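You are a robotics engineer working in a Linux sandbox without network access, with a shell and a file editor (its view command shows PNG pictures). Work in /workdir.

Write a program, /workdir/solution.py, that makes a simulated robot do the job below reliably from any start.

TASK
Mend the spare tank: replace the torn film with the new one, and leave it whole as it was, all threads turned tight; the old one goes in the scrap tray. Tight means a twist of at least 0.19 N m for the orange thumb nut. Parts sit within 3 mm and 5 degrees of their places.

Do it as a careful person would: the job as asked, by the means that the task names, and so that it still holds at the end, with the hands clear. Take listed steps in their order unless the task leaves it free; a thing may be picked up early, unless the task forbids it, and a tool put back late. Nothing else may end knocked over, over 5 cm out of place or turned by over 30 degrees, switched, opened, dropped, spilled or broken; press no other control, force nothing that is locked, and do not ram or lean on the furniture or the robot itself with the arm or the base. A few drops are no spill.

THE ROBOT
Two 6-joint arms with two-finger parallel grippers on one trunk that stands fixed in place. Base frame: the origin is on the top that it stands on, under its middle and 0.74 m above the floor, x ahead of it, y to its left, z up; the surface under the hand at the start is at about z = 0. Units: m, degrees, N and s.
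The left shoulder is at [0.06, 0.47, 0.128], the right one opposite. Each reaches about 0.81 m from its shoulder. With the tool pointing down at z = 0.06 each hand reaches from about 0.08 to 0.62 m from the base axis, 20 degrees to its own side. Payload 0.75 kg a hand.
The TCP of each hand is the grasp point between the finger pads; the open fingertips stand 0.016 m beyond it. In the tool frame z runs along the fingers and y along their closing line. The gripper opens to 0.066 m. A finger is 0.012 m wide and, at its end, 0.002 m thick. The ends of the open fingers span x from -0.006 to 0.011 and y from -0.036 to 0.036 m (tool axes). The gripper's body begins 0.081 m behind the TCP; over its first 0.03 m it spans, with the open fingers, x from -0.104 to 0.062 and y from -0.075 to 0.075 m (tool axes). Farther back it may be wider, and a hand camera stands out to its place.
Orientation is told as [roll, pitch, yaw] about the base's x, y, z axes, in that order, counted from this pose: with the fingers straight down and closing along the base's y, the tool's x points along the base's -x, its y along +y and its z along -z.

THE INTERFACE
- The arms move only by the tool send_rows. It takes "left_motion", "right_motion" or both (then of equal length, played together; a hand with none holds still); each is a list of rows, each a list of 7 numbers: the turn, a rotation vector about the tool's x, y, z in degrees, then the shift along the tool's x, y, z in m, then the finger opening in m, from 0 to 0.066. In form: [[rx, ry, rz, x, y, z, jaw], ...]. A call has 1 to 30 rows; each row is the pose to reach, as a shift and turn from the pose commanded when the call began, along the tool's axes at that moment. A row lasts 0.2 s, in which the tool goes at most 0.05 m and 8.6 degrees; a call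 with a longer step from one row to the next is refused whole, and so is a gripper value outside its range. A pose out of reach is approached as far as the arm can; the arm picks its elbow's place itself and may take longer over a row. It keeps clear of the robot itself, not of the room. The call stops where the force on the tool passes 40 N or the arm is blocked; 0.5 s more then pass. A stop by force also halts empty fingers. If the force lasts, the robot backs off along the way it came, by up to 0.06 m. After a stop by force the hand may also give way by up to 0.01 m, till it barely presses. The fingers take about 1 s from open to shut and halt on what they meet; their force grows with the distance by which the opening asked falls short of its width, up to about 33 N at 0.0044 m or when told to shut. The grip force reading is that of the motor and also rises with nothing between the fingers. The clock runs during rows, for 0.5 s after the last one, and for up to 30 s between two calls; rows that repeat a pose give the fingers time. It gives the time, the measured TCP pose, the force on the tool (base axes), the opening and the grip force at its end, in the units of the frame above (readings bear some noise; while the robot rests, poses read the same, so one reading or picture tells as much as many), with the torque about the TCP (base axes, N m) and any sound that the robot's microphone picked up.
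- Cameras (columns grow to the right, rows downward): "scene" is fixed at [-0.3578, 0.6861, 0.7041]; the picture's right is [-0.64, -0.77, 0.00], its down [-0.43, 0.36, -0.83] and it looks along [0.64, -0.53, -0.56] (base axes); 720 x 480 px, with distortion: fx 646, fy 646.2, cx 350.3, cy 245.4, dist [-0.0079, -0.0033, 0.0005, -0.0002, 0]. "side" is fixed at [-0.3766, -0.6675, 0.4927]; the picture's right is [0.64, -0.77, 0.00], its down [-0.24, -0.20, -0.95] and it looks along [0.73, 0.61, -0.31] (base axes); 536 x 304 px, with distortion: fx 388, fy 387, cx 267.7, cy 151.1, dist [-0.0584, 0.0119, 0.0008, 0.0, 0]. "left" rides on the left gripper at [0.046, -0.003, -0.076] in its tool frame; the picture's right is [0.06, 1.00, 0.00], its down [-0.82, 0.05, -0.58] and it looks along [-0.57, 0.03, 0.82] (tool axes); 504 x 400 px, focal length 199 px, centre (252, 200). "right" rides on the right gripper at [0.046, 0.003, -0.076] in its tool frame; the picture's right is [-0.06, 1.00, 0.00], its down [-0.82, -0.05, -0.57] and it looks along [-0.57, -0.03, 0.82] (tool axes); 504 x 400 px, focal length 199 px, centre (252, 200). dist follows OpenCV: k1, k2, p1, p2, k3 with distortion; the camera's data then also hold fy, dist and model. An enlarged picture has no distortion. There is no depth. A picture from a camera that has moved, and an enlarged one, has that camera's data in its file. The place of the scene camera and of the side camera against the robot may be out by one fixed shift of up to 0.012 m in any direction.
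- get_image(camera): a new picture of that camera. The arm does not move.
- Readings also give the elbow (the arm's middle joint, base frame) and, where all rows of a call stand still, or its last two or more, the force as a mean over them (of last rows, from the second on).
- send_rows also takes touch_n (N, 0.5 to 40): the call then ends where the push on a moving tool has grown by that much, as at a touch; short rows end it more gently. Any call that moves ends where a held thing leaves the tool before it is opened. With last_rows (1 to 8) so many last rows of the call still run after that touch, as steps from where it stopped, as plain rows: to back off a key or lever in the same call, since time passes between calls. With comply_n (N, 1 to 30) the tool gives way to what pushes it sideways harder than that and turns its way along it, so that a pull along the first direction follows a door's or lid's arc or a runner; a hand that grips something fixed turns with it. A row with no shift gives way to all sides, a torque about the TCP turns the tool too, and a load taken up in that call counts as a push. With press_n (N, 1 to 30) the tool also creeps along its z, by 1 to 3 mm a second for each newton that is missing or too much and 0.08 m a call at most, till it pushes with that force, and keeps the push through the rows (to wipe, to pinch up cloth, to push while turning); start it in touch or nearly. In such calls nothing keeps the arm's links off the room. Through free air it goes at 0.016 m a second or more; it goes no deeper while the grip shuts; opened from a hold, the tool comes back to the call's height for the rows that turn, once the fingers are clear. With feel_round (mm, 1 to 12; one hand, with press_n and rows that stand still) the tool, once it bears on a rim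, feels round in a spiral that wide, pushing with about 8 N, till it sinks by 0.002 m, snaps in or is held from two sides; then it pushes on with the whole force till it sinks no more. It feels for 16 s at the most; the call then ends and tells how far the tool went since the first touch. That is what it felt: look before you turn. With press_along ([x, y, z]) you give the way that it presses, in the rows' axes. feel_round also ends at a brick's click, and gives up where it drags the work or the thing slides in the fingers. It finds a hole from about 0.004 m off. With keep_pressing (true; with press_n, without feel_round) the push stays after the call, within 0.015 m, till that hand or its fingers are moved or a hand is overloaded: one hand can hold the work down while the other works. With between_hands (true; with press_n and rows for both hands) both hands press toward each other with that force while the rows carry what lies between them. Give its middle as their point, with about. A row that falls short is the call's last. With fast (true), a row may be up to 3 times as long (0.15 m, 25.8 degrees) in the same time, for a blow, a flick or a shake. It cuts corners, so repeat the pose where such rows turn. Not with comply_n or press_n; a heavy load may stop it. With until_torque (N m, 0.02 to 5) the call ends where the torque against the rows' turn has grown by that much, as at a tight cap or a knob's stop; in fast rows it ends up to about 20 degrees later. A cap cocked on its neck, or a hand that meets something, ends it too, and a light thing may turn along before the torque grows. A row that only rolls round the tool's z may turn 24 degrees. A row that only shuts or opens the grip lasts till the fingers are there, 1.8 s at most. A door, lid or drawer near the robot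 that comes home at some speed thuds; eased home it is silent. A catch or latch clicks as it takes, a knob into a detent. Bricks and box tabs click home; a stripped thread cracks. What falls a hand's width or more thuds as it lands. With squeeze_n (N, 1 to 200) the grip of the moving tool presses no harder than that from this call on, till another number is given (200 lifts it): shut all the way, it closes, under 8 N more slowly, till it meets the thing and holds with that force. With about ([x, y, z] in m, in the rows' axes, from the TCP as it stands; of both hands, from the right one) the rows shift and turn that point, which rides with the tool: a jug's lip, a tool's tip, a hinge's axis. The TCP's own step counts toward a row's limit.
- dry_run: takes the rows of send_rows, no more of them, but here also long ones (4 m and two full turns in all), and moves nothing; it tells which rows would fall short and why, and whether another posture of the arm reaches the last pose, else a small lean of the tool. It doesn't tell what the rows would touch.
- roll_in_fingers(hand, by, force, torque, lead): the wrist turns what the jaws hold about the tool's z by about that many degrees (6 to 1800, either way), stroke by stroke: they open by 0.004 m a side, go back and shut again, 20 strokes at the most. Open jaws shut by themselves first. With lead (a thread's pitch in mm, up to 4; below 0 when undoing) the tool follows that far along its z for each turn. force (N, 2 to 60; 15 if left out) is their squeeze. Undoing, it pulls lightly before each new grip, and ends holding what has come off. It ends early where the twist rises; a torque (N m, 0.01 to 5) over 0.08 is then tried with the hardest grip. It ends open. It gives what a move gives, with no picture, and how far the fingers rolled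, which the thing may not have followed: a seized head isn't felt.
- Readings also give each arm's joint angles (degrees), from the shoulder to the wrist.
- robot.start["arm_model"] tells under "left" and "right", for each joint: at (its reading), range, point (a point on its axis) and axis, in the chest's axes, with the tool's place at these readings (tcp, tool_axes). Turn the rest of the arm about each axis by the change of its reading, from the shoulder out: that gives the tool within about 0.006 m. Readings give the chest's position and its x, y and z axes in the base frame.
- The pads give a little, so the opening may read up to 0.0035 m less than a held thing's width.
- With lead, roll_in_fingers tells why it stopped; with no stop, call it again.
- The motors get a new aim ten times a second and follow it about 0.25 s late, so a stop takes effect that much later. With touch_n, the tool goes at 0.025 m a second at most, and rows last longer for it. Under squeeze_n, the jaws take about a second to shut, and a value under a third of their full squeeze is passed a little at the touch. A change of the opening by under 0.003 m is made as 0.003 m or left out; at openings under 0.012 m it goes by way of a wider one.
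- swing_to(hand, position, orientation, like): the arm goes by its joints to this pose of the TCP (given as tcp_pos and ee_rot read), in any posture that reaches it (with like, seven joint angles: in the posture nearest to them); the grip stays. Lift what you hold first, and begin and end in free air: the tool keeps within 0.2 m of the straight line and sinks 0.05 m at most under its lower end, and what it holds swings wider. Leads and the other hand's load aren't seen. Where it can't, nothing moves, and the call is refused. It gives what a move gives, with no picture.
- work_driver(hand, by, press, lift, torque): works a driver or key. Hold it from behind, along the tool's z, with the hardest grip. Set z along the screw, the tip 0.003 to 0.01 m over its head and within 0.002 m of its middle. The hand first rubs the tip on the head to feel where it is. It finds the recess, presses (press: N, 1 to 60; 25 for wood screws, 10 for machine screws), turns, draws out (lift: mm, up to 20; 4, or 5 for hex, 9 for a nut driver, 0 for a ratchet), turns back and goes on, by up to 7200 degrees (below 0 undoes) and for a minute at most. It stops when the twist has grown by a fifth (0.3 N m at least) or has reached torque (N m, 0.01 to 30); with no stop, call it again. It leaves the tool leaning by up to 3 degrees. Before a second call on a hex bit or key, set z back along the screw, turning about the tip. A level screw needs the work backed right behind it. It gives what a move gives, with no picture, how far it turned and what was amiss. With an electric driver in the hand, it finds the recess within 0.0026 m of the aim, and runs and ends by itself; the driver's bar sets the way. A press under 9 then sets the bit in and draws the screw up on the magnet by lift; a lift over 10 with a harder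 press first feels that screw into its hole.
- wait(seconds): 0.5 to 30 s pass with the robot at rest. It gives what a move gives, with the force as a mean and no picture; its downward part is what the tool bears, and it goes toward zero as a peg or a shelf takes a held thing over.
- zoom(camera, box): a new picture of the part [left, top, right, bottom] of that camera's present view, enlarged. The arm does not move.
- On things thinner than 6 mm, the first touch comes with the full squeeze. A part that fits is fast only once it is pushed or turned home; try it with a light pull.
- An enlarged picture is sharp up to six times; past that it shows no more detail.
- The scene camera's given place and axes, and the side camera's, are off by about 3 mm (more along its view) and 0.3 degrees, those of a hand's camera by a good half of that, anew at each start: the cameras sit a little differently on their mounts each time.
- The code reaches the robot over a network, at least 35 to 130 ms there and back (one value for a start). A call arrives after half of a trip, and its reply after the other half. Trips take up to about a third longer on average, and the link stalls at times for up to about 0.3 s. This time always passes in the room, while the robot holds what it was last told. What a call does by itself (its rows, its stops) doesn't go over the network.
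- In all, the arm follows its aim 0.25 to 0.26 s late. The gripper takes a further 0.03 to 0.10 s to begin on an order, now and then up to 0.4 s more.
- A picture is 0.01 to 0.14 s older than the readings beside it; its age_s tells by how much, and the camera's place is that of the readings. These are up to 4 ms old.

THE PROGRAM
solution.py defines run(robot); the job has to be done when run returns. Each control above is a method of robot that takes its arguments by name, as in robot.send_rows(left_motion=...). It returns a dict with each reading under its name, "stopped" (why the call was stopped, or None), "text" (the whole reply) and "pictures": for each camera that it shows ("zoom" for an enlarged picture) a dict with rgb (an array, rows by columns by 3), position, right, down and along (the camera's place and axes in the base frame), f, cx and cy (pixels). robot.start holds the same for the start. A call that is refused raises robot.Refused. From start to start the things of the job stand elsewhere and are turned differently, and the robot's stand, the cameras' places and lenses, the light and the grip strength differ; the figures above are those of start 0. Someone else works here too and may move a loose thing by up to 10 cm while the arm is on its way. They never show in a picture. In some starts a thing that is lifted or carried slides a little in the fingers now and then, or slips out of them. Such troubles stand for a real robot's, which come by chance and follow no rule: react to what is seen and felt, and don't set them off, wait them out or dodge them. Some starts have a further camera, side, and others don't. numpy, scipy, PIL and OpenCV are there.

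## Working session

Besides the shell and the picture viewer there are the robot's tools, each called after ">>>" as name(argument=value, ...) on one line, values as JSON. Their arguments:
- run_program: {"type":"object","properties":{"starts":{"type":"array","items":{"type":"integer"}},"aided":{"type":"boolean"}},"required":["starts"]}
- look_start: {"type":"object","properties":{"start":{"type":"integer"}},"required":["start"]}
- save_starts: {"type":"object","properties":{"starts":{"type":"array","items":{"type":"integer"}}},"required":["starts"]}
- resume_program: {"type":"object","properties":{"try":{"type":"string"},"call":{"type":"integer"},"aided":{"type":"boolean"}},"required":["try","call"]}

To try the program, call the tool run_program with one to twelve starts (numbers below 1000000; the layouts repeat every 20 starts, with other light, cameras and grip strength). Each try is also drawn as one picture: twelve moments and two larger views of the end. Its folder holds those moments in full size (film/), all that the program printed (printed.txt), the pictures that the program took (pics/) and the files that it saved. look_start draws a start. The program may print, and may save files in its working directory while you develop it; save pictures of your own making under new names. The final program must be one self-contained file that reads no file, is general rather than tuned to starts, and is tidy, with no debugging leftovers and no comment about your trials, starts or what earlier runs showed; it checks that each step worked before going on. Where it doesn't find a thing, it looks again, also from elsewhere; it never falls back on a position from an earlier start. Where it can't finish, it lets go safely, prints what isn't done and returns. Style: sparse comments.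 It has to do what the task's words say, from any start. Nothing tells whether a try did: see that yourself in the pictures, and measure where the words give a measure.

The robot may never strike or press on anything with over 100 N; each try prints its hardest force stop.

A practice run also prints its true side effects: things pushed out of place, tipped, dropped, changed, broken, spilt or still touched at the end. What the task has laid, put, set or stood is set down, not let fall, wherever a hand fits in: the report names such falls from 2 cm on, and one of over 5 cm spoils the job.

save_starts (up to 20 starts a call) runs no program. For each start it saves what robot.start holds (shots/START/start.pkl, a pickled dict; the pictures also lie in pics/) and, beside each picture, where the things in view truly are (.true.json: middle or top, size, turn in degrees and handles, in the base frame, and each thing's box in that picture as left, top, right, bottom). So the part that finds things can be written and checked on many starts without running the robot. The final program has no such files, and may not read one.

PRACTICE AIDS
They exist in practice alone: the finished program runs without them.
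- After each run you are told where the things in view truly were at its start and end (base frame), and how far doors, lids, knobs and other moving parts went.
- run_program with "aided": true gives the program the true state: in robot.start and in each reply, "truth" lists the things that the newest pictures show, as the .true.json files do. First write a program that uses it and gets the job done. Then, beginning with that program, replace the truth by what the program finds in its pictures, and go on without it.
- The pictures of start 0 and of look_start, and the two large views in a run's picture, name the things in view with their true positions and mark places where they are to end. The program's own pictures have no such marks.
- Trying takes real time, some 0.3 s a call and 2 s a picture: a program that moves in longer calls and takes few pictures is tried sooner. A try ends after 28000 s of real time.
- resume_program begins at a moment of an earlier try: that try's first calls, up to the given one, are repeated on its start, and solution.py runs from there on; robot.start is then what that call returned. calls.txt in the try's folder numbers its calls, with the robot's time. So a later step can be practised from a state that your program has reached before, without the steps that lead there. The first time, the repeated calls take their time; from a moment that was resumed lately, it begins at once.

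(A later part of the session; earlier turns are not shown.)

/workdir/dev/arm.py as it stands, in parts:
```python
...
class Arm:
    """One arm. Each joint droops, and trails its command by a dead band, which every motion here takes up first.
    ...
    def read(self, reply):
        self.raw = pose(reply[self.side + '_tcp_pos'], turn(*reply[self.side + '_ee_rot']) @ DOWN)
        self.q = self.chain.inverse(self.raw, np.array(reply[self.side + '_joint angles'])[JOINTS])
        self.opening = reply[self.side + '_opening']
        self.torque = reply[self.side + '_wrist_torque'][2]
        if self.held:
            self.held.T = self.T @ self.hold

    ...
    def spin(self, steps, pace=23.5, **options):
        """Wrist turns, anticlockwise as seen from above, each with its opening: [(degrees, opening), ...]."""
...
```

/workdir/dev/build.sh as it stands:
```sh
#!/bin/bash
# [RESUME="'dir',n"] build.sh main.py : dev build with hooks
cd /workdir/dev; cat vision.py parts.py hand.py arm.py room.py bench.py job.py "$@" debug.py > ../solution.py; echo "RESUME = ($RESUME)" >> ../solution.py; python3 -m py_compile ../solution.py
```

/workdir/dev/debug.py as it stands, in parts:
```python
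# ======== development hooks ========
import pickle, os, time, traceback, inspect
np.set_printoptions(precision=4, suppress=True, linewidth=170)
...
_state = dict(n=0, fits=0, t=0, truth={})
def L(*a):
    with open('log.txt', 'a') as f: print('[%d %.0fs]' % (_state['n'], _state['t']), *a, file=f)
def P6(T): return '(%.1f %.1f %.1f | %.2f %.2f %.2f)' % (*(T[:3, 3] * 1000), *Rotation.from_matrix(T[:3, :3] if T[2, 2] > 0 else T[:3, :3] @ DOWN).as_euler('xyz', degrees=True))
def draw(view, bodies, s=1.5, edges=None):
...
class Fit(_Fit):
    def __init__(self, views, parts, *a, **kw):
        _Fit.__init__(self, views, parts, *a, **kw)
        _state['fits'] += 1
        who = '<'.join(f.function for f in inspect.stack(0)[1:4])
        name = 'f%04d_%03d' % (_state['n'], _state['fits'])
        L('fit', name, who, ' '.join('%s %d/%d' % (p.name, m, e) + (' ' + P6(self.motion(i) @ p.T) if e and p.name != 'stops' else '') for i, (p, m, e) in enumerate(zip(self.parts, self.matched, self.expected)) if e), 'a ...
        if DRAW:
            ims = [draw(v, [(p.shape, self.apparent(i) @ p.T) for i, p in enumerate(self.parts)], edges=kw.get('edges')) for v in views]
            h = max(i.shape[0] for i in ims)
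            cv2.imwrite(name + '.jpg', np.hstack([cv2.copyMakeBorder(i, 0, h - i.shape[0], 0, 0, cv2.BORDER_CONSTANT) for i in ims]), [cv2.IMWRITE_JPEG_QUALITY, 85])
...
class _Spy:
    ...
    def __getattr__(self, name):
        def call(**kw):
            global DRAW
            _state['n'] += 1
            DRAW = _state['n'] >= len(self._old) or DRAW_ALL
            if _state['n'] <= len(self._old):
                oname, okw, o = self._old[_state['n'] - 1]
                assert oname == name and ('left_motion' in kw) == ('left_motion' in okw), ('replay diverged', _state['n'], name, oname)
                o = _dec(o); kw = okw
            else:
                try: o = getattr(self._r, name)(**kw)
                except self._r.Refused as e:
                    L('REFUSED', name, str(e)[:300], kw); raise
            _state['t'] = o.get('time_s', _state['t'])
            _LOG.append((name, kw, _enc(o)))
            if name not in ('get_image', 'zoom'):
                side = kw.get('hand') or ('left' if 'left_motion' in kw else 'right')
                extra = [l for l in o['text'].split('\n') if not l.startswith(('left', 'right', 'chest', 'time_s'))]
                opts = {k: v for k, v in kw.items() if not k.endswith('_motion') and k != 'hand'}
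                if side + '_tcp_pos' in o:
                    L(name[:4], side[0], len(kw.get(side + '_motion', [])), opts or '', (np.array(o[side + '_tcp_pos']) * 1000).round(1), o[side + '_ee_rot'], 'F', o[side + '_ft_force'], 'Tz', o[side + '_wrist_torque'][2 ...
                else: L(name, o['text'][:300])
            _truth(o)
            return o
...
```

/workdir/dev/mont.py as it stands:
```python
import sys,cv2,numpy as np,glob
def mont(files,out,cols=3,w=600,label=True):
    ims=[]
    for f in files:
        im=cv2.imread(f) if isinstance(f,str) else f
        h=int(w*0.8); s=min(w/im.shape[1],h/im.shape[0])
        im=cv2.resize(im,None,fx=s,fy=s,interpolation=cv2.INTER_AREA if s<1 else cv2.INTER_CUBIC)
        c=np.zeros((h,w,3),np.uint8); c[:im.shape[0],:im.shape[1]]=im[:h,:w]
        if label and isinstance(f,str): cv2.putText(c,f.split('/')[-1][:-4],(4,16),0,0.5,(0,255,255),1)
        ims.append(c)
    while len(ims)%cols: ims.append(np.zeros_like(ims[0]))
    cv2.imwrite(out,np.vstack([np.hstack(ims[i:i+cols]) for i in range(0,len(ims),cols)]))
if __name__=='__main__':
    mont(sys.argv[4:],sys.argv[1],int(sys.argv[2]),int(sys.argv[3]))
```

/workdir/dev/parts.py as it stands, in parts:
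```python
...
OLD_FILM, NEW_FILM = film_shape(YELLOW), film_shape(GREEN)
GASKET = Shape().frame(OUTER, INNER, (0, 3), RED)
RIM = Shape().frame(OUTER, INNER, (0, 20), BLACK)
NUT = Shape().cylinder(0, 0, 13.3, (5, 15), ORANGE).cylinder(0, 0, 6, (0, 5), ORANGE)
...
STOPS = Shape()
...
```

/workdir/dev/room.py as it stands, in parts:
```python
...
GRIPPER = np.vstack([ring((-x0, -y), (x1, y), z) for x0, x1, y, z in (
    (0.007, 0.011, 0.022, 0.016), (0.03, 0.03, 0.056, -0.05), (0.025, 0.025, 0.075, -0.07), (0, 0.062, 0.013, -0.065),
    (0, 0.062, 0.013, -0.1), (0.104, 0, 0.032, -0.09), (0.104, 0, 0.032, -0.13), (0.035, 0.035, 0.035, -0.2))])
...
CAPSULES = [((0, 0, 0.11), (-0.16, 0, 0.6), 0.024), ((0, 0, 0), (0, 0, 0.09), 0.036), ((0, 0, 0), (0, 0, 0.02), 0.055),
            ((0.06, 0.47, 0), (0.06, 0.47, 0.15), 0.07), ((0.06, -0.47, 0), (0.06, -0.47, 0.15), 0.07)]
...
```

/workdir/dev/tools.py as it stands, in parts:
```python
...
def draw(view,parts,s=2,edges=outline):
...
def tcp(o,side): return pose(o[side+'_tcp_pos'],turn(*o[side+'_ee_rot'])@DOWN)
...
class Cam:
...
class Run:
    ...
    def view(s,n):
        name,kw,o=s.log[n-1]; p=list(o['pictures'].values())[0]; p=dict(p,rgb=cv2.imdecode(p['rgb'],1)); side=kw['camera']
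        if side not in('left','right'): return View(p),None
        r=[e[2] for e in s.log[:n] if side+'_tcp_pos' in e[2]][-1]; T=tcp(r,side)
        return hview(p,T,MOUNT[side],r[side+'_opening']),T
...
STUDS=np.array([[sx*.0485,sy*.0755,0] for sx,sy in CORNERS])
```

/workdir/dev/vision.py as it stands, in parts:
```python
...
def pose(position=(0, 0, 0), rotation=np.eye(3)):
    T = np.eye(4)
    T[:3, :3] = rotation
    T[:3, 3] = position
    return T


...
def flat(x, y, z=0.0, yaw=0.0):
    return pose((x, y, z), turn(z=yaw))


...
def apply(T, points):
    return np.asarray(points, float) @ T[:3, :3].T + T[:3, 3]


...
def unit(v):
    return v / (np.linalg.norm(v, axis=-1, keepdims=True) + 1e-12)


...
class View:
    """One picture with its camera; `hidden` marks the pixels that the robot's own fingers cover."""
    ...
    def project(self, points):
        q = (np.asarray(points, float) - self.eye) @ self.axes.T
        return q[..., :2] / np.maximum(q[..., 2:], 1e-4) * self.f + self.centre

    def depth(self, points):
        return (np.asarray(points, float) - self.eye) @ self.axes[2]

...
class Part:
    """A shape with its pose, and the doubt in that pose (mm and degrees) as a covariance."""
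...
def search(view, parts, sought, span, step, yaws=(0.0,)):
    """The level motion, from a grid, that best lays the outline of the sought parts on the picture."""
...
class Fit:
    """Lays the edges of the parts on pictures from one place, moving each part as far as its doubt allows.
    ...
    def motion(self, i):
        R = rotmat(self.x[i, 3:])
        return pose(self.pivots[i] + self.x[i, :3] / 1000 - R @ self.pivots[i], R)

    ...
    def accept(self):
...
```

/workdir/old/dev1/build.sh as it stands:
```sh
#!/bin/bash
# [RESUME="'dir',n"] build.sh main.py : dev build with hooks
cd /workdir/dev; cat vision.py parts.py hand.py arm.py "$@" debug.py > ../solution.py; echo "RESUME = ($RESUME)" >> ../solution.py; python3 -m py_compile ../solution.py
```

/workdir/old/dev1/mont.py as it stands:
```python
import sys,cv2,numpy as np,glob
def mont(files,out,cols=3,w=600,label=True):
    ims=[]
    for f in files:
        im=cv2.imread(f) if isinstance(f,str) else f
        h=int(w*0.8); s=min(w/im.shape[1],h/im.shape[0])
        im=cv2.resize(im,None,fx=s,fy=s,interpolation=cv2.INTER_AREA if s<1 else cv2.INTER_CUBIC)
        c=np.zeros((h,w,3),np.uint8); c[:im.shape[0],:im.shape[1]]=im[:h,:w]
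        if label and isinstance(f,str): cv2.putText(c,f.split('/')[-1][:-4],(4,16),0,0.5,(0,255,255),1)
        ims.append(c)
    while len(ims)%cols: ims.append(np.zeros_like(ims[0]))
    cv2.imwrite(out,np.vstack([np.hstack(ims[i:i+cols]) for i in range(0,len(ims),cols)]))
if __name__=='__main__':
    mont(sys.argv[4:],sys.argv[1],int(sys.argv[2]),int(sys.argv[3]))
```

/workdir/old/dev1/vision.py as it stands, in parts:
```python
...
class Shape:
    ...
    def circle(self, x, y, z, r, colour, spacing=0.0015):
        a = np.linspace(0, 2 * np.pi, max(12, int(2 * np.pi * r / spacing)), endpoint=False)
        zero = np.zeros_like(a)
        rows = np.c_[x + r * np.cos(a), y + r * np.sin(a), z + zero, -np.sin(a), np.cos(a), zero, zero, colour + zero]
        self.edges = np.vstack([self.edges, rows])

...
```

```bash
cd /workdir; grep -v TRUTH runs/010_start46/log.txt | cut -c1-260 | sed 's/  */ /g' | head -70; grep "TRUTH orange" runs/010_start46/log.txt | cut -c1-150
```

```text
[1 2s] send l 9 [200.3 308.8 251.2] [-0.4, -0.2, 0.0] F [1.0, -1.2, 0.7] Tz -0.05 op 65.9 0.1 follow<move<survey<run
[2 4s] send l 4 [199.5 351. 231.1] [-0.1, 0.0, 0.1] F [0.4, -0.5, 0.3] Tz 0.07 op 65.9 0.1 follow<move<travel<park
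[3 4s] fit f0003_001 calibrate<survey<run fingers 177/180 (200.1 348.8 229.1 | -0.10 0.01 -0.07) arm 
[4 6s] send r 6 [200.9 -23.5 247.4] [-0.4, 0.3, 0.2] F [0.9, 4.0, 0.8] Tz 0.03 op 65.9 0.1 follow<move<survey<run
[5 9s] send r 13 [ 198.8 -352. 233.2] [0.6, -0.9, -0.3] F [0.6, 1.5, 0.7] Tz -0.02 op 65.9 0.2 follow<move<travel<park
[6 9s] fit f0006_002 calibrate<survey<run fingers 180/180 (198.6 -350.4 232.5 | 0.60 -0.88 -0.17) arm 
[9 12s] send l 10 [151.2 123.5 195.4] [0.7, 0.3, 0.0] F [0.6, 2.6, -1.0] Tz -0.05 op 65.9 0.0 follow<move<travel<use
[10 12s] fit f0010_003 sight<use<survey stops 73/98 torn film 49/59 (141.8 51.8 8.0 | -0.00 -0.00 0.01) gasket 30/44 (141.9 51.9 12.0 | 0.00 -0.00 -0.03) rim 111/204 (142.1 52.1 15.0 | 0.00 0.00 -0.04) nut 47/49 (93.5 -23.5 35.0 | -0.00 0.00 -0.00) nut 56/56 (
[11 15s] send l 5 [148.5 129.8 132.9] [-0.8, 2.3, 1.8] F [0.2, -0.1, 0.8] Tz 0.03 op 65.9 0.0 follow<move<travel<use
[12 15s] fit f0012_004 sight<use<survey stops 53/68 torn film 44/61 (141.8 51.8 8.0 | -0.00 -0.00 0.02) gasket 15/36 (141.9 51.8 12.0 | 0.00 -0.00 -0.05) rim 92/203 (142.1 52.1 15.0 | 0.00 0.00 -0.00) nut 28/28 (93.6 -23.5 35.0 | -0.00 0.00 0.00) nut 28/28 (19
[12 15s] fit f0012_005 survey<run<run stops 138/158 torn film 76/77 (137.6 61.2 8.0 | -0.00 -0.00 0.02) gasket 82/89 (137.8 61.2 12.0 | -0.00 0.00 -0.04) rim 90/187 (137.9 61.4 15.0 | 0.01 0.00 -0.01) nut 56/56 (89.4 -14.1 35.0 | 0.00 0.00 -0.00) nut 55/55 (18
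[12 15s] fit f0012_006 survey<run<run stops 123/157 torn film 40/75 (137.6 61.1 8.0 | -0.00 -0.00 0.02) gasket 69/84 (137.7 61.2 12.0 | 0.00 -0.00 -0.06) rim 142/178 (137.9 61.5 15.0 | 0.00 0.00 -0.00) nut 38/55 (89.4 -14.1 35.0 | 0.00 0.00 0.00) nut 56/69 (18
[12 15s] fit f0012_007 <genexpr><find_leaflet<survey leaflet 919/1344 (296.3 69.7 -0.0 | -0.00 -60.28 -3.49) arm 
[12 15s] fit f0012_008 <genexpr><find_leaflet<survey leaflet 684/1344 (294.3 33.0 -0.0 | -0.01 -60.25 -3.46) arm 
[12 15s] fit f0012_009 <genexpr><find_leaflet<survey leaflet 746/1344 (298.8 108.7 -0.0 | 0.02 -60.25 -3.57) arm 
[12 15s] fit f0012_010 <genexpr><find_leaflet<survey leaflet 642/1344 (291.5 -12.8 -0.0 | -0.04 -60.24 -3.40) arm 
[12 15s] fit f0012_011 <genexpr><find_leaflet<survey leaflet 618/1344 (302.1 162.9 -0.0 | 0.07 -60.24 -3.56) arm 
[16 15s] fit f0016_012 candidates<find<take_apart new film 608/618 (45.7 -203.6 -0.0 | 0.26 0.30 -80.33) arm 
[16 15s] fit f0016_013 candidates<find<take_apart new film 328/616 (63.8 -200.2 -1.2 | -0.07 0.60 -80.29) arm 
[16 15s] fit f0016_014 candidates<find<take_apart new film 318/615 (22.5 -207.3 -1.1 | -0.52 0.71 -80.20) arm 
[16 15s] fit f0016_015 candidates<find<take_apart new film 263/596 (2.2 -210.9 -0.6 | -0.44 0.60 -80.26) arm 
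[16 15s] fit f0016_016 candidates<find<take_apart new film 269/616 (87.0 -196.3 -1.1 | 0.05 0.47 -80.26) arm 
[16 15s] fit f0016_017 candidates<find<take_apart new film 496/621 (45.6 -201.1 1.6 | -0.16 -1.43 -80.21) arm 
[16 15s] fit f0016_018 candidates<find<take_apart new film 163/599 (45.9 -187.1 0.4 | 0.32 0.17 79.98) arm 
[16 15s] fit f0016_019 candidates<find<take_apart new film 140/628 (46.0 -224.9 1.0 | 0.15 0.04 72.76) arm 
[16 15s] fit f0016_020 candidates<find<take_apart new film 120/748 (67.2 -171.5 0.0 | 0.03 0.10 30.90) arm 
[16 15s] fit f0016_021 candidates<find<take_apart new film 153/665 (60.6 -214.1 -1.4 | 0.61 0.25 -61.21) arm 
[16 15s] fit f0016_022 candidates<find<take_apart new film 204/234 (56.2 -192.0 -1.5 | -0.08 -0.03 -80.87) arm 
[17 22s] send l 11 [199.6 350.9 234.3] [-0.7, 1.9, 2.5] F [-0.5, -0.9, -1.3] Tz 0.04 op 65.9 0.1 follow<move<travel<park
[18 25s] send r 14 [145. -8.2 193.9] [-0.5, 0.4, 0.0] F [-0.5, -4.1, -1.3] Tz 0.01 op 65.9 0.0 follow<move<travel<use
[19 25s] fit f0019_023 sight<use<confirm stops 123/150 torn film 50/59 (137.6 61.2 8.0 | -0.00 -0.00 0.01) gasket 52/68 (137.7 61.3 12.0 | 0.00 -0.00 -0.02) rim 94/236 (137.9 61.4 15.0 | 0.00 0.00 -0.01) nut 52/52 (89.4 -14.0 35.0 | -0.00 0.00 0.00) nut 51/55 
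[20 28s] send r 5 [146. -2.5 129.1] [0.7, -0.6, -0.4] F [0.8, 0.6, 1.3] Tz 0.01 op 65.9 0.0 follow<move<travel<use
[21 28s] fit f0021_024 sight<use<confirm stops 58/68 torn film 50/99 (137.6 61.3 8.0 | -0.00 -0.00 0.01) gasket 20/96 (137.7 61.4 12.0 | 0.00 -0.00 0.03) rim 104/203 (137.9 61.4 15.0 | -0.00 -0.00 -0.00) nut 48/48 (89.4 -14.0 35.0 | -0.00 0.00 0.00) nut 54/54 
[22 33s] send r 21 [ 47. -199.6 231.1] [-0.5, -1.3, 98.7] F [0.0, 1.7, 0.4] Tz -0.04 op 65.9 0.1 follow<move<travel<confirm
[23 33s] fit f0023_025 candidates<confirm<find new film 838/845 (43.5 -200.1 0.6 | -0.06 0.65 -80.29) arm 
[23 33s] fit f0023_026 candidates<confirm<find new film 442/798 (23.4 -203.5 0.8 | -0.03 0.40 -80.30) arm 
[23 33s] fit f0023_027 candidates<confirm<find new film 431/813 (66.0 -196.2 0.8 | 0.01 0.45 -80.31) arm 
[23 33s] fit f0023_028 candidates<confirm<find new film 349/791 (88.8 -192.3 0.9 | 0.02 0.40 -80.32) arm 
[23 33s] fit f0023_029 candidates<confirm<find new film 345/873 (-3.5 -208.1 0.8 | -0.04 0.39 -80.28) arm 
[24 40s] send r 29 [ 66.4 -105.3 161.3] [0.7, 0.1, -44.0] F [-0.6, -3.6, -2.3] Tz 0.04 op 40.0 0.1 follow<move<travel<approach
[25 42s] send r 7 [ 87.6 -10.2 97.7] [0.8, 0.1, -44.5] F [-0.7, -2.8, 0.0] Tz -0.02 op 40.0 0.2 follow<move<travel<approach
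[26 42s] fit f0026_030 sight<approach<unscrew stops 50/51 torn film 60/101 (137.6 61.3 8.0 | -0.00 -0.00 0.01) gasket 71/117 (137.8 61.4 12.0 | 0.00 -0.00 0.00) rim 74/181 (137.9 61.4 15.0 | 0.00 0.00 -0.01) nut 44/49 (89.4 -14.0 35.0 | 0.00 -0.00 -0.00) arm [
[27 44s] send r 4 [ 87.8 -10.2 78.6] [1.0, 0.4, -44.5] F [-0.4, 0.7, 0.2] Tz -0.03 op 40.0 0.1 follow<move<settle<approach
[28 44s] fit f0028_031 sight<approach<unscrew stops 49/52 torn film 42/78 (137.6 61.3 8.0 | -0.00 -0.00 0.02) gasket 54/66 (137.8 61.4 12.0 | 0.00 -0.00 0.00) rim 66/137 (137.9 61.4 15.0 | 0.00 0.00 -0.01) nut 46/49 (89.4 -14.0 35.0 | 0.00 -0.00 -0.00) arm [ 0
[29 47s] send r 9 {'touch_n': 5} [ 88. -11.3 51.1] [1.0, 0.4, -44.5] F [-1.2, 1.1, 1.4] Tz -0.04 op 40.0 0.0 follow<move<lower<approach
[30 48s] send r 2 [ 87.9 -11.1 51. ] [1.0, 0.5, -44.5] F [-0.3, 0.3, 4.4] Tz -0.07 op 25.1 32.5 grip<grasp<unscrew<take_apart
[31 51s] send r 10 [ 89.9 -10.9 58.8] [0.2, 0.1, -44.8] F [1.7, 8.3, -15.2] Tz -0.05 op 25.1 32.6 follow<move<lift<unscrew
[32 51s] fit f0032_032 sight<lift<unscrew stops 38/44 torn film 36/66 (137.6 61.3 8.0 | -0.00 -0.00 0.03) gasket 33/45 (137.8 61.4 12.0 | 0.00 -0.00 0.01) rim 33/89 (137.9 61.4 15.0 | 0.00 0.00 -0.01) nut 34/36 (91.5 -14.3 42.3 | -0.74 0.46 -0.30) arm [ 0.09 
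[33 52s] send r 5 [ 90.4 -15.9 83.5] [-1.2, -0.8, -44.6] F [0.2, 1.3, -9.2] Tz 0.04 op 25.7 33.2 follow<move<travel<set_down
[34 54s] send r 7 [ 182.4 -107.8 90.3] [0.9, -0.2, -44.0] F [1.1, 5.6, -8.2] Tz 0.09 op 25.9 33.1 follow<move<travel<set_down
[35 54s] fit f0035_033 sight<set_down<take_apart stops 0/53 torn film 0/10 (137.6 61.3 8.0 | -0.00 -0.00 0.03) gasket 0/19 (137.8 61.4 12.0 | 0.00 -0.00 0.01) rim 0/13 (137.9 61.4 15.0 | 0.00 0.00 -0.01) nut 0/22 (186.2 -14.0 35.0 | -0.00 -0.00 -0.00) nut 33/3
[36 57s] send r 7 [ 186. -103.2 53.2] [3.0, 1.5, -44.6] F [-6.1, -10.2, 27.8] Tz 0.01 op 25.1 33.1 follow<move<settle<set_down
[37 58s] send r 4 [ 186. -103. 50.9] [3.5, 1.7, -44.6] F [-7.0, -11.0, 36.0] Tz 0.02 op 25.1 32.6 follow<move<settle<set_down
[38 59s] send r 4 [ 186. -102.8 51.1] [3.5, 1.7, -44.6] F [0.6, -0.7, 5.3] Tz 0.01 op 25.1 32.9 stopped in row 4 (right hand): the force on the tool passed its limit at 45 N (the readings are from after the stop); the commanded pose is now the measured one
[38 59s] Traceback (most recent call last):
 File "solution.py", line 1261, in run
 try: _run(spy)
 ~~~~^^^^^
 File "solution.py", line 1173, in run
 job.take_apart()
 ~~~~~~~~~~~~~~^^
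 File "solution.py", line 1154, in take_apart
 self.set_down(hand, place)
 ~~~~~~~~~~~~~^^^^^^^^^^^^^
 File "solution.py", line 1115, in set_down
 self.check(arm, arm.settle(raised(goal @ inv(arm.hold), 0.012), 0.002, step=0.015))
 ~~~~~~~~~~^^^^^^^^^^^^^^^^^^^^^^^^^^^^^^^^^^^^^^^^^^^^^^^^^^^^^^^^^^^^^^^^^^^^^^^^^
 File "solution.py", line 875, in check
 raise Failure(f'the {arm.side} arm was stopped: {stopped}')
<run_path>.Failure: the right arm was stopped: stopped in row 4 (right hand): the force on the tool passed its limit at 45 N (the readings are from after the stop); the commanded pose is now the measured one
[0 0s]    TRUTH orange thumb nut (91 136 42 y-90 t0) (91 -15 42 y-90 t0) (188 136 42 y-90 t0) (188 -15 42 y-90 t0)
[30 48s]    TRUTH orange thumb nut (91 135 42 y-90 t0) (91 -16 42 y-90 t0) (188 135 42 y-90 t0) (188 -16 42 y-90 t0)
[31 51s]    TRUTH orange thumb nut (93 135 48 y-90 t3) (93 -16 50 y-90 t3) (190 135 43 y-90 t3) (190 -16 45 y-90 t3)
[33 52s]    TRUTH orange thumb nut (86 128 53 y-87 t10) (94 -22 74 y-89 t10) (182 131 44 y-87 t10) (190 -18 65 y-87 t10)
[34 54s]    TRUTH orange thumb nut (165 34 50 y-82 t12) (185 -113 80 y-89 t12) (261 46 43 y-82 t12) (281 -101 73 y-82 t12)
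[36 57s]    TRUTH orange thumb nut (168 42 58 y-82 t6) (189 -107 43 y-89 t6) (264 55 58 y-82 t6) (285 -94 43 y-82 t6)
```

```bash
cd /workdir; python3 - <<'E'
s=open('dev/debug.py').read()
s=s.replace("""' '.join('%s %d/%d' % (p.name, m, e) + (' ' + P6(self.motion(i) @ p.T) if e and p.name != 'stops' else '')""","""' '.join('%s %d/%d' % (p.name[:4], m, e) + (' ' + P6(self.motion(i) @ p.T) if e and (np.abs(self.x[i]).max() > .25 or self.held[i]) else '')""")
s=s.replace("(%.1f %.1f %.1f | %.2f %.2f %.2f)","(%.1f %.1f %.1f|%.1f %.1f %.1f)")
s=s.replace("""print('[%d %.0fs]' % (_state['n'], _state['t']), *a, file=f)""","""print(re.sub(r' +', ' ', ' '.join(map(str, ('[%d %.0fs]' % (_state['n'], _state['t']), *a)))).replace('[ ', '[').replace(', ', ' '), file=f)""")
s=s.replace("import pickle,","import re, pickle,")
s=s.replace("'<'.join(f.function for f in inspect.stack(0)[2:6])","'<'.join([f.function for f in inspect.stack(0)[2:7] if f.function not in ('follow', 'move')][:2])")
s=s.replace("inspect.stack(0)[1:4]","inspect.stack(0)[1:3]")
s=s.replace("o['stopped'] or ''","(o['stopped'] or '')[:70]")
open('dev/debug.py','w').write(s)
E
grep -v TRUTH runs/010_start40/log.txt | tail -32 | head -22| cut -c1-330 | sed 's/  */ /g; s/follow<move<//'; grep -c "stopped in" runs/010_start40/log.txt; ls runs/010_start40/f0*.jpg | tail -4; python3 dev/mont.py /tmp/m.png 2 750 $(ls runs/010_start40/f0*.jpg | tail -4)
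```

```text
[156 401s] send l 24 [196.1 135.8 59. ] [-1.2, 0.5, 176.1] F [-2.2, 1.1, 0.5] Tz 0.02 op 34.3 0.0 spin<unscrew<take_apart<run
[157 402s] send l 3 [194. 135.3 60.3] [-1.1, 0.5, 175.1] F [0.4, -1.5, -0.8] Tz 0.02 op 34.3 0.2 unscrew<take_apart
[158 408s] send l 24 [192.1 136.2 61.1] [-0.8, 0.6, 175.0] F [0.3, -1.1, -1.2] Tz 0.03 op 33.5 0.1 spin<unscrew<take_apart<run
[159 409s] send l 3 [194.1 136.8 58.8] [-1.2, 0.7, 174.6] F [-1.4, 2.2, -0.1] Tz 0.02 op 33.5 0.0 unscrew<take_apart
[160 415s] send l 24 [196. 135.6 59. ] [-1.2, 0.5, 174.8] F [-0.1, 0.9, -0.1] Tz 0.04 op 34.3 0.1 spin<unscrew<take_apart<run
[161 416s] send l 3 [195.8 135.7 60.2] [-1.1, 0.6, 174.7] F [0.3, -2.1, -0.4] Tz -0.04 op 34.3 0.1 unscrew<take_apart
[162 417s] send l 2 [195.5 135.6 60.6] [-1.1, 0.6, 174.7] F [1.5, -2.1, -0.1] Tz -0.04 op 25.7 33.4 grip<grasp<unscrew<take_apart
[163 420s] send l 10 [195.6 135.2 82.9] [-0.8, 0.8, 174.7] F [-0.9, -0.8, -1.1] Tz 0.02 op 25.7 32.9 lift<unscrew
[164 420s] fit f0164_048 sight<lift<unscrew stops 44/59 plate 2/7 (244.0 60.5 -0.0 | 0.00 0.00 -0.01) torn film 43/56 (243.7 60.3 8.0 | -0.00 -0.00 0.06) gasket 40/74 (243.8 60.4 12.0 | 0.01 -0.01 0.01) rim 47/153 (243.9 60.4 15.0 | -0.00 0.00 -0.00) nut 28/37 (194.6 135.3 62.8 | -0.36 -0.19 0.00) arm [-0.11 0.28 0.05 -0.04 0
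[165 422s] send l 6 [196.5 230.7 94.9] [-0.6, 0.7, 174.9] F [0.9, -2.5, 0.4] Tz 0.04 op 25.7 33.3 travel<set_down
[166 422s] fit f0166_049 sight<set_down<take_apart stops 51/62 plate 6/32 (244.0 60.5 -0.0 | 0.00 0.00 -0.00) torn film 24/60 (243.7 60.3 8.0 | 0.00 -0.00 0.07) gasket 23/71 (243.8 60.4 12.0 | 0.01 -0.01 0.01) rim 32/96 (243.9 60.4 15.0 | -0.00 0.00 -0.01) nut 25/37 (195.3 230.5 74.2 | -0.58 -0.30 0.07) arm [-0.68 0.45 0.29 0
[167 424s] send l 7 [196.2 233.8 30.8] [-1.6, -0.1, 175.2] F [0.7, 0.2, 1.8] Tz 0.04 op 25.7 33.3 settle<set_down
[168 425s] send l 3 [196.1 231.6 34.1] [-1.0, 0.6, 174.9] F [0.7, -0.6, -1.7] Tz 0.01 op 25.7 33.4 settle<set_down
[169 428s] send l 7 {'touch_n': 5} [195.6 234.4 19.6] [-1.8, 0.1, 174.8] F [-0.5, 1.5, -0.6] Tz -0.04 op 25.7 32.9 stopped in row 7 (left hand): the force on the tool changed by as much as was asked; the commanded pose now lies on the row's line, as far along as the tool got stopped in row 7 (left hand): the force on the tool c
[170 429s] send l 2 [195.2 235.6 19.9] [-2.1, -0.1, 174.8] F [0.1, 0.4, -0.3] Tz 0.01 op 39.8 0.0 grip<release<set_down<take_apart
[171 430s] send l 6 [196.4 233.8 59.4] [-1.8, 0.2, 175.0] F [0.4, 0.0, -1.0] Tz 0.01 op 39.8 0.0 release<set_down
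[172 430s] fit f0172_050 sight<set_down<take_apart stops 57/68 plate 12/40 (244.0 60.5 -0.0 | 0.00 0.00 -0.01) torn film 20/47 (243.7 60.3 8.0 | 0.00 -0.00 0.06) gasket 15/26 (243.8 60.4 12.0 | 0.01 -0.01 0.01) rim 24/60 (243.9 60.4 15.0 | -0.00 0.00 -0.00) nut 19/22 (266.9 231.2 0.0 | 0.00 0.00 -0.13) nut 19/53 (194.9 233.3 0.0
[172 430s] Traceback (most recent call last):
 File "solution.py", line 1261, in run
 try: _run(spy)
 ~~~~^^^^^
 File "solution.py", line 1173, in run
4
runs/010_start40/f0140_047.jpg
runs/010_start40/f0164_048.jpg
runs/010_start40/f0166_049.jpg
runs/010_start40/f0172_050.jpg
```

View /tmp/m.png

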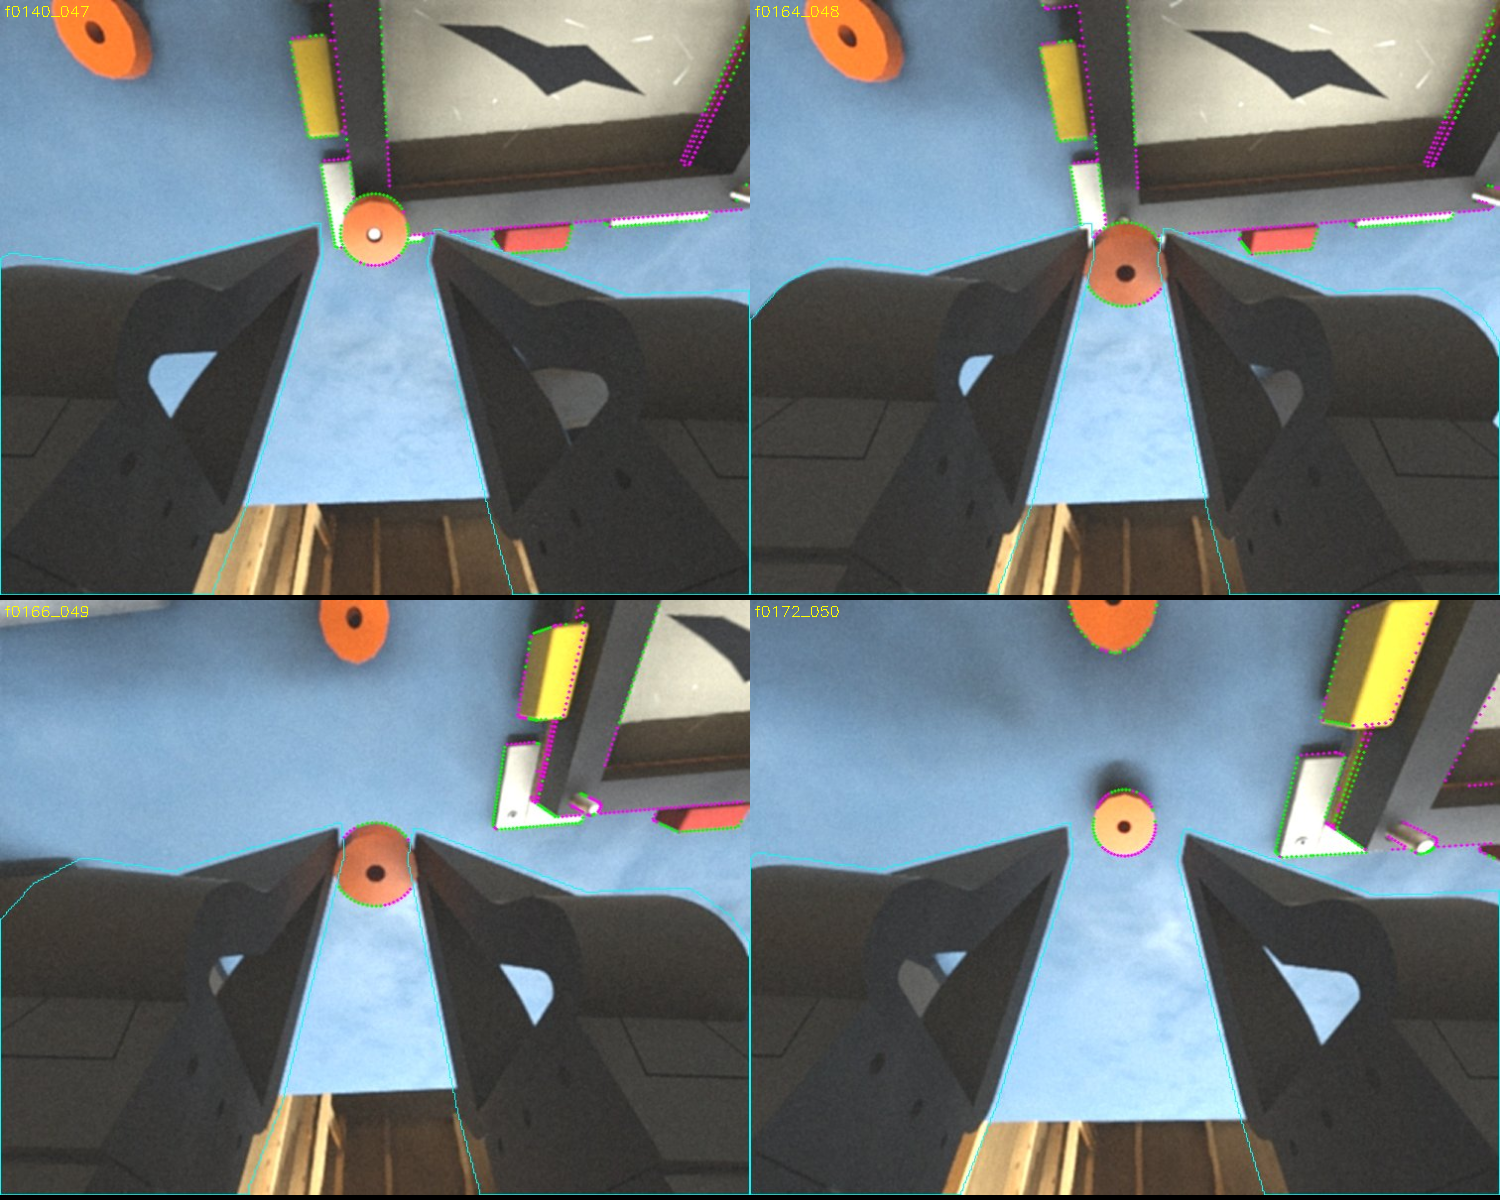

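```bash
cd /workdir; cat > dev/t5.py <<'E'
from tools import *
R=Run('010_start40')
v,T=R.view(172)
def show(v,name,u,w):
    c=v.smooth[int(w*504/750),int(u*504/750)]; h=cv2.cvtColor(c[None,None],cv2.COLOR_RGB2HSV)[0,0]; print(name,c.round(),h.round(2))
for n,u,w in(('nut',360,225),('nut',385,240),('nut',375,205),('nut2',345,25),('table',400,300),('table',330,200),('table',200,100),('rimglare',700,225),('rim',640,100),('yellow',640,60),('yellow',600,80),('white',560,200)): show(v,n,u,w)
v,T=R.view(140)
for n,u,w in(('nut',360,245),('rimglare',500,210),('rimglare',650,205),('red',535,238),('sheet',500,120),('sheet shadow',550,160),('table',400,300),('gasket',715,100)): show(v,n,u,w)
E
python3 dev/t5.py
```

```text
nut [255. 172. 110.] [ 25.55   0.57 254.97]
nut [254. 182. 128.] [ 25.65   0.5  254.11]
nut [254. 158.  93.] [ 24.51   0.63 253.51]
nut2 [209. 102.  45.] [ 20.83   0.78 209.24]
table [148. 180. 205.] [206.43   0.28 205.42]
table [113. 139. 163.] [208.6    0.3  162.98]
table [ 91. 113. 130.] [207.33   0.3  130.46]
rimglare [116. 119. 121.] [209.03   0.05 121.32]
rim [231. 200.  73.] [ 48.36   0.68 230.8 ]
yellow [243. 213.  74.] [ 49.18   0.69 243.28]
yellow [108.  95.  55.] [ 45.74   0.49 107.67]
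white [220. 219. 205.] [ 54.81   0.07 220.47]
nut [255. 158. 106.] [ 21.01   0.59 254.61]
rimglare [101. 102. 102.] [199.83   0.02 102.42]
rimglare [104. 104. 105.] [259.17   0.01 104.74]
red [203.  91.  84.] [  3.72   0.59 202.75]
sheet [181. 178. 159.] [ 53.17   0.12 180.71]
sheet shadow [62. 55. 45.] [37.83  0.28 61.66]
table [141. 168. 194.] [209.24   0.27 193.79]
gasket [72. 49. 38.] [18.87  0.47 71.64]
```

```bash
cd /workdir; cat > dev/exp7.py <<'E'

def run(robot):
    a=Arm(robot,'right'); a.jaw=.04
    for sgn in (1,-1):
        rows=[[0,0,-sgn*10.*k,0,0,0,.04] for k in range(1,19)]
        L('dry',sgn,robot._r.dry_run(right_motion=rows)['text'][:900])
    def shots():
        for c in ('scene','side'):
            if c in robot.start['pictures']:
                v=View(robot.start['pictures'][c]); P=np.array([.05,-.01,.12]); p=v.project(P); h=.11*v.f/v.depth(P)
                robot.zoom(camera=c,box=[int(p[0]-1.25*h),int(p[1]-h),int(p[0]+1.25*h),int(p[1]+h)])
    shots()
    for by in (35,35,15):
        a.spin([(by,.04)],pace=5); shots()
E
RESUME="'010_start46',29,1" dev/build.sh exp7.py
```

```text
(no output)
```

>>> resume_program(try="010_start46", call=29, aided=true)

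```text
start 46: the program ran to its end; ended at 53 s after 13 calls; force stops 0; side effects: none; picture: runs/011_start46/film.png
truly, at the start (base frame, m): new film middle [0.049, -0.204, 0.01], turned 10.0 degrees; red gasket middle [0.14, 0.06, 0.021], turned -90.0 degrees; black tank rim middle [0.14, 0.06, 0.025], turned -90.0 degrees; orange thumb nut middle [0.091, 0.136, 0.042], turned -90.0 degrees; orange thumb nut middle [0.091, -0.015, 0.042], turned -90.0 degrees; orange thumb nut middle [0.188, 0.136, 0.042], turned -90.0 degrees; orange thumb nut middle [0.188, -0.015, 0.042], turned -90.0 degrees; torn film middle [0.14, 0.06, 0.018], turned -90.0 degrees; scrap top [0.265, 0.43, 0.004], turned -90.0 degrees; leaflet middle [0.393, 0.063, 0.133], turned -93.0 degrees; scrap tray middle [0.265, 0.43, 0.015], turned -90.0 degrees; steel bottom plate middle [0.14, 0.06, 0.024], turned -90.0 degrees; wooden rest middle [0.25, -0.28, 0.004], turned -90.0 degrees
truly, at the end (base frame, m): new film middle [0.049, -0.204, 0.01], turned 10.0 degrees; red gasket middle [0.14, 0.06, 0.021], turned -90.0 degrees; black tank rim middle [0.14, 0.06, 0.025], turned -90.0 degrees; orange thumb nut middle [0.091, 0.135, 0.042], turned -90.0 degrees; orange thumb nut middle [0.091, -0.016, 0.042], turned -90.0 degrees; orange thumb nut middle [0.188, 0.135, 0.042], turned -90.0 degrees; orange thumb nut middle [0.188, -0.016, 0.042], turned -90.0 degrees; torn film middle [0.14, 0.06, 0.018], turned -90.0 degrees; scrap top [0.265, 0.43, 0.004], turned -90.0 degrees; steel bottom plate middle [0.14, 0.06, 0.024], turned -90.0 degrees; scrap tray middle [0.265, 0.43, 0.015], turned -90.0 degrees; leaflet middle [0.393, 0.063, 0.133], turned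 -93.0 degrees; wooden rest middle [0.25, -0.28, 0.004], turned -90.0 degrees
```

```bash
cd /workdir; grep -v TRUTH runs/011_start46/log.txt | cut -c1-1000; python3 dev/mont.py /tmp/m.png 4 490 runs/011_start46/pics/*zoom.png
```

```text
[29 0s] dry 1 every row is in reach
[29 0s] dry -1 right hand would fall short: row 5 6 7 8 9 10 11 12 13 14 15 16 17 18 (row 5: joint 6 at its end (1 is at the shoulder); short by 0.001 m and 5.0 degrees; another posture of the arm reaches the last pose)
[32 49s] send r 7 [88.1 -12.6 49.9] [0.7 -0.2 -9.7] F [-0.8 -1.9 0.6] Tz -0.05 op 40.0 0.1 spin<run
[35 51s] send r 7 [90.2 -11.9 48.9] [0.6 -0.6 25.0] F [0.2 -0.3 2.3] Tz -0.07 op 40.0 0.1 spin<run
[38 52s] send r 3 [90.3 -11.8 48.9] [0.4 -0.8 40.0] F [0.6 0.4 0.0] Tz -0.01 op 40.0 0.0 spin<run
[40 52s] real time 11 cpu 1
```

View /tmp/m.png

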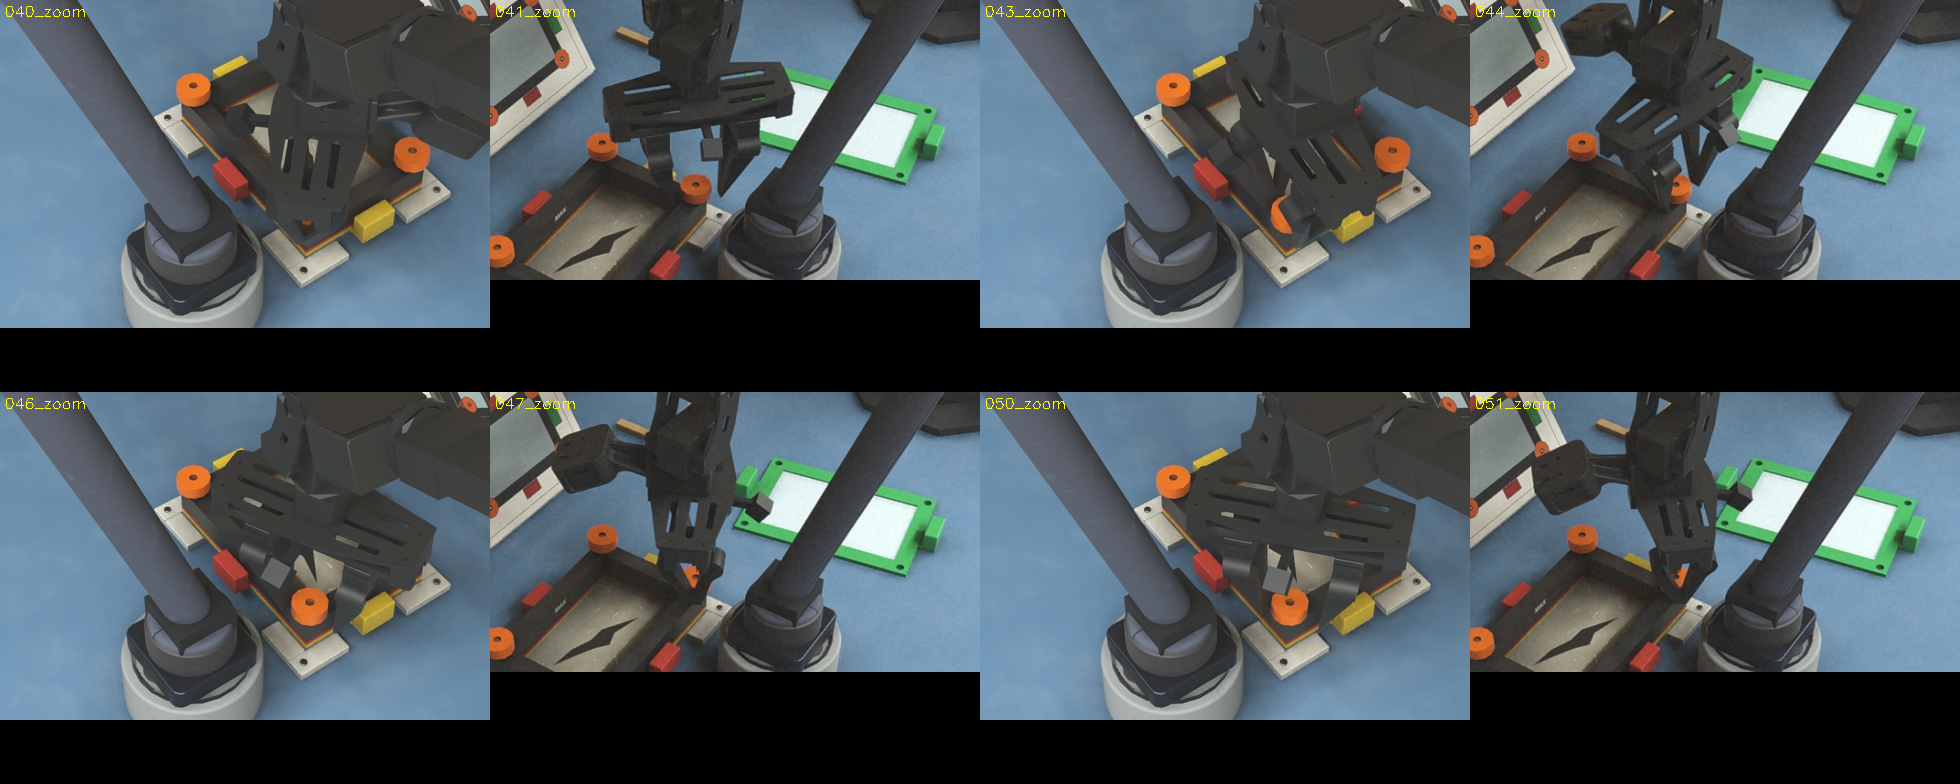

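```bash
cd /workdir; cat > dev/t6.py <<'E'
from tools import *
exec(open('/workdir/dev/room.py').read())
R=Run('011_start46')
def tank(T):
    return [Part('stops',STOPS,T),Part('old',OLD_FILM,T@flat(0,0,.008)),Part('gasket',GASKET,T@flat(0,0,.012)),Part('rim',RIM,T@flat(0,0,.015))]+[Part('nut',NUT,T@flat(*s[:2],.035)) for s in STUDS]
P=tank(flat(.1397,.0597)); ims=[]
zs=[n+1 for n,e in enumerate(R.log) if e[0]=='zoom' and e[1]['camera'] in('scene','side')]
for n in zs[2:4]+zs[6:8]:
    v=R.view(n)[0]; C=Cam(pose(v.eye),(10,10,10,.4,.4,.4)); M=search(v,P,P,.03,.002); f=Fit([v],P,(6,3,2),C,{C:M}); f.accept(); print(f.x[-1])
    im=draw(v,P,1.5)
    for a,b,r in CAPSULES[:2]:
        a,b=np.array(a),np.array(b)
        for t in np.linspace(0,1,60):
            c=a+(b-a)*t; s=unit(np.cross(b-a,c-v.eye))
            for k in(-1,1): cv2.circle(im,tuple(np.int32(v.project(c+k*r*s)*1.5)),2,(0,0,255),-1)
    r=[e[2] for e in R.log[:n] if 'right_tcp_pos' in e[2]][-1]; T=tcp(r,'right'); T[:3,3]+=(.003,-.004,.003)
    for p in v.project(apply(T,GRIPPER)): cv2.circle(im,tuple(np.int32(p*1.5)),2,(0,255,255),-1)
    ims.append(im)
mont(ims,'/tmp/m.png',2,900)
E
python3 dev/t6.py
```

```text
[ 4.417 -6.397 -0.771  0.11  -0.033 -0.061]
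[ 2.872 -3.751 -2.435  0.026  0.132 -0.03 ]
[ 4.134 -6.003 -0.625  0.085 -0.047 -0.072]
[ 3.446 -3.385 -2.333  0.018  0.153 -0.06 ]
```

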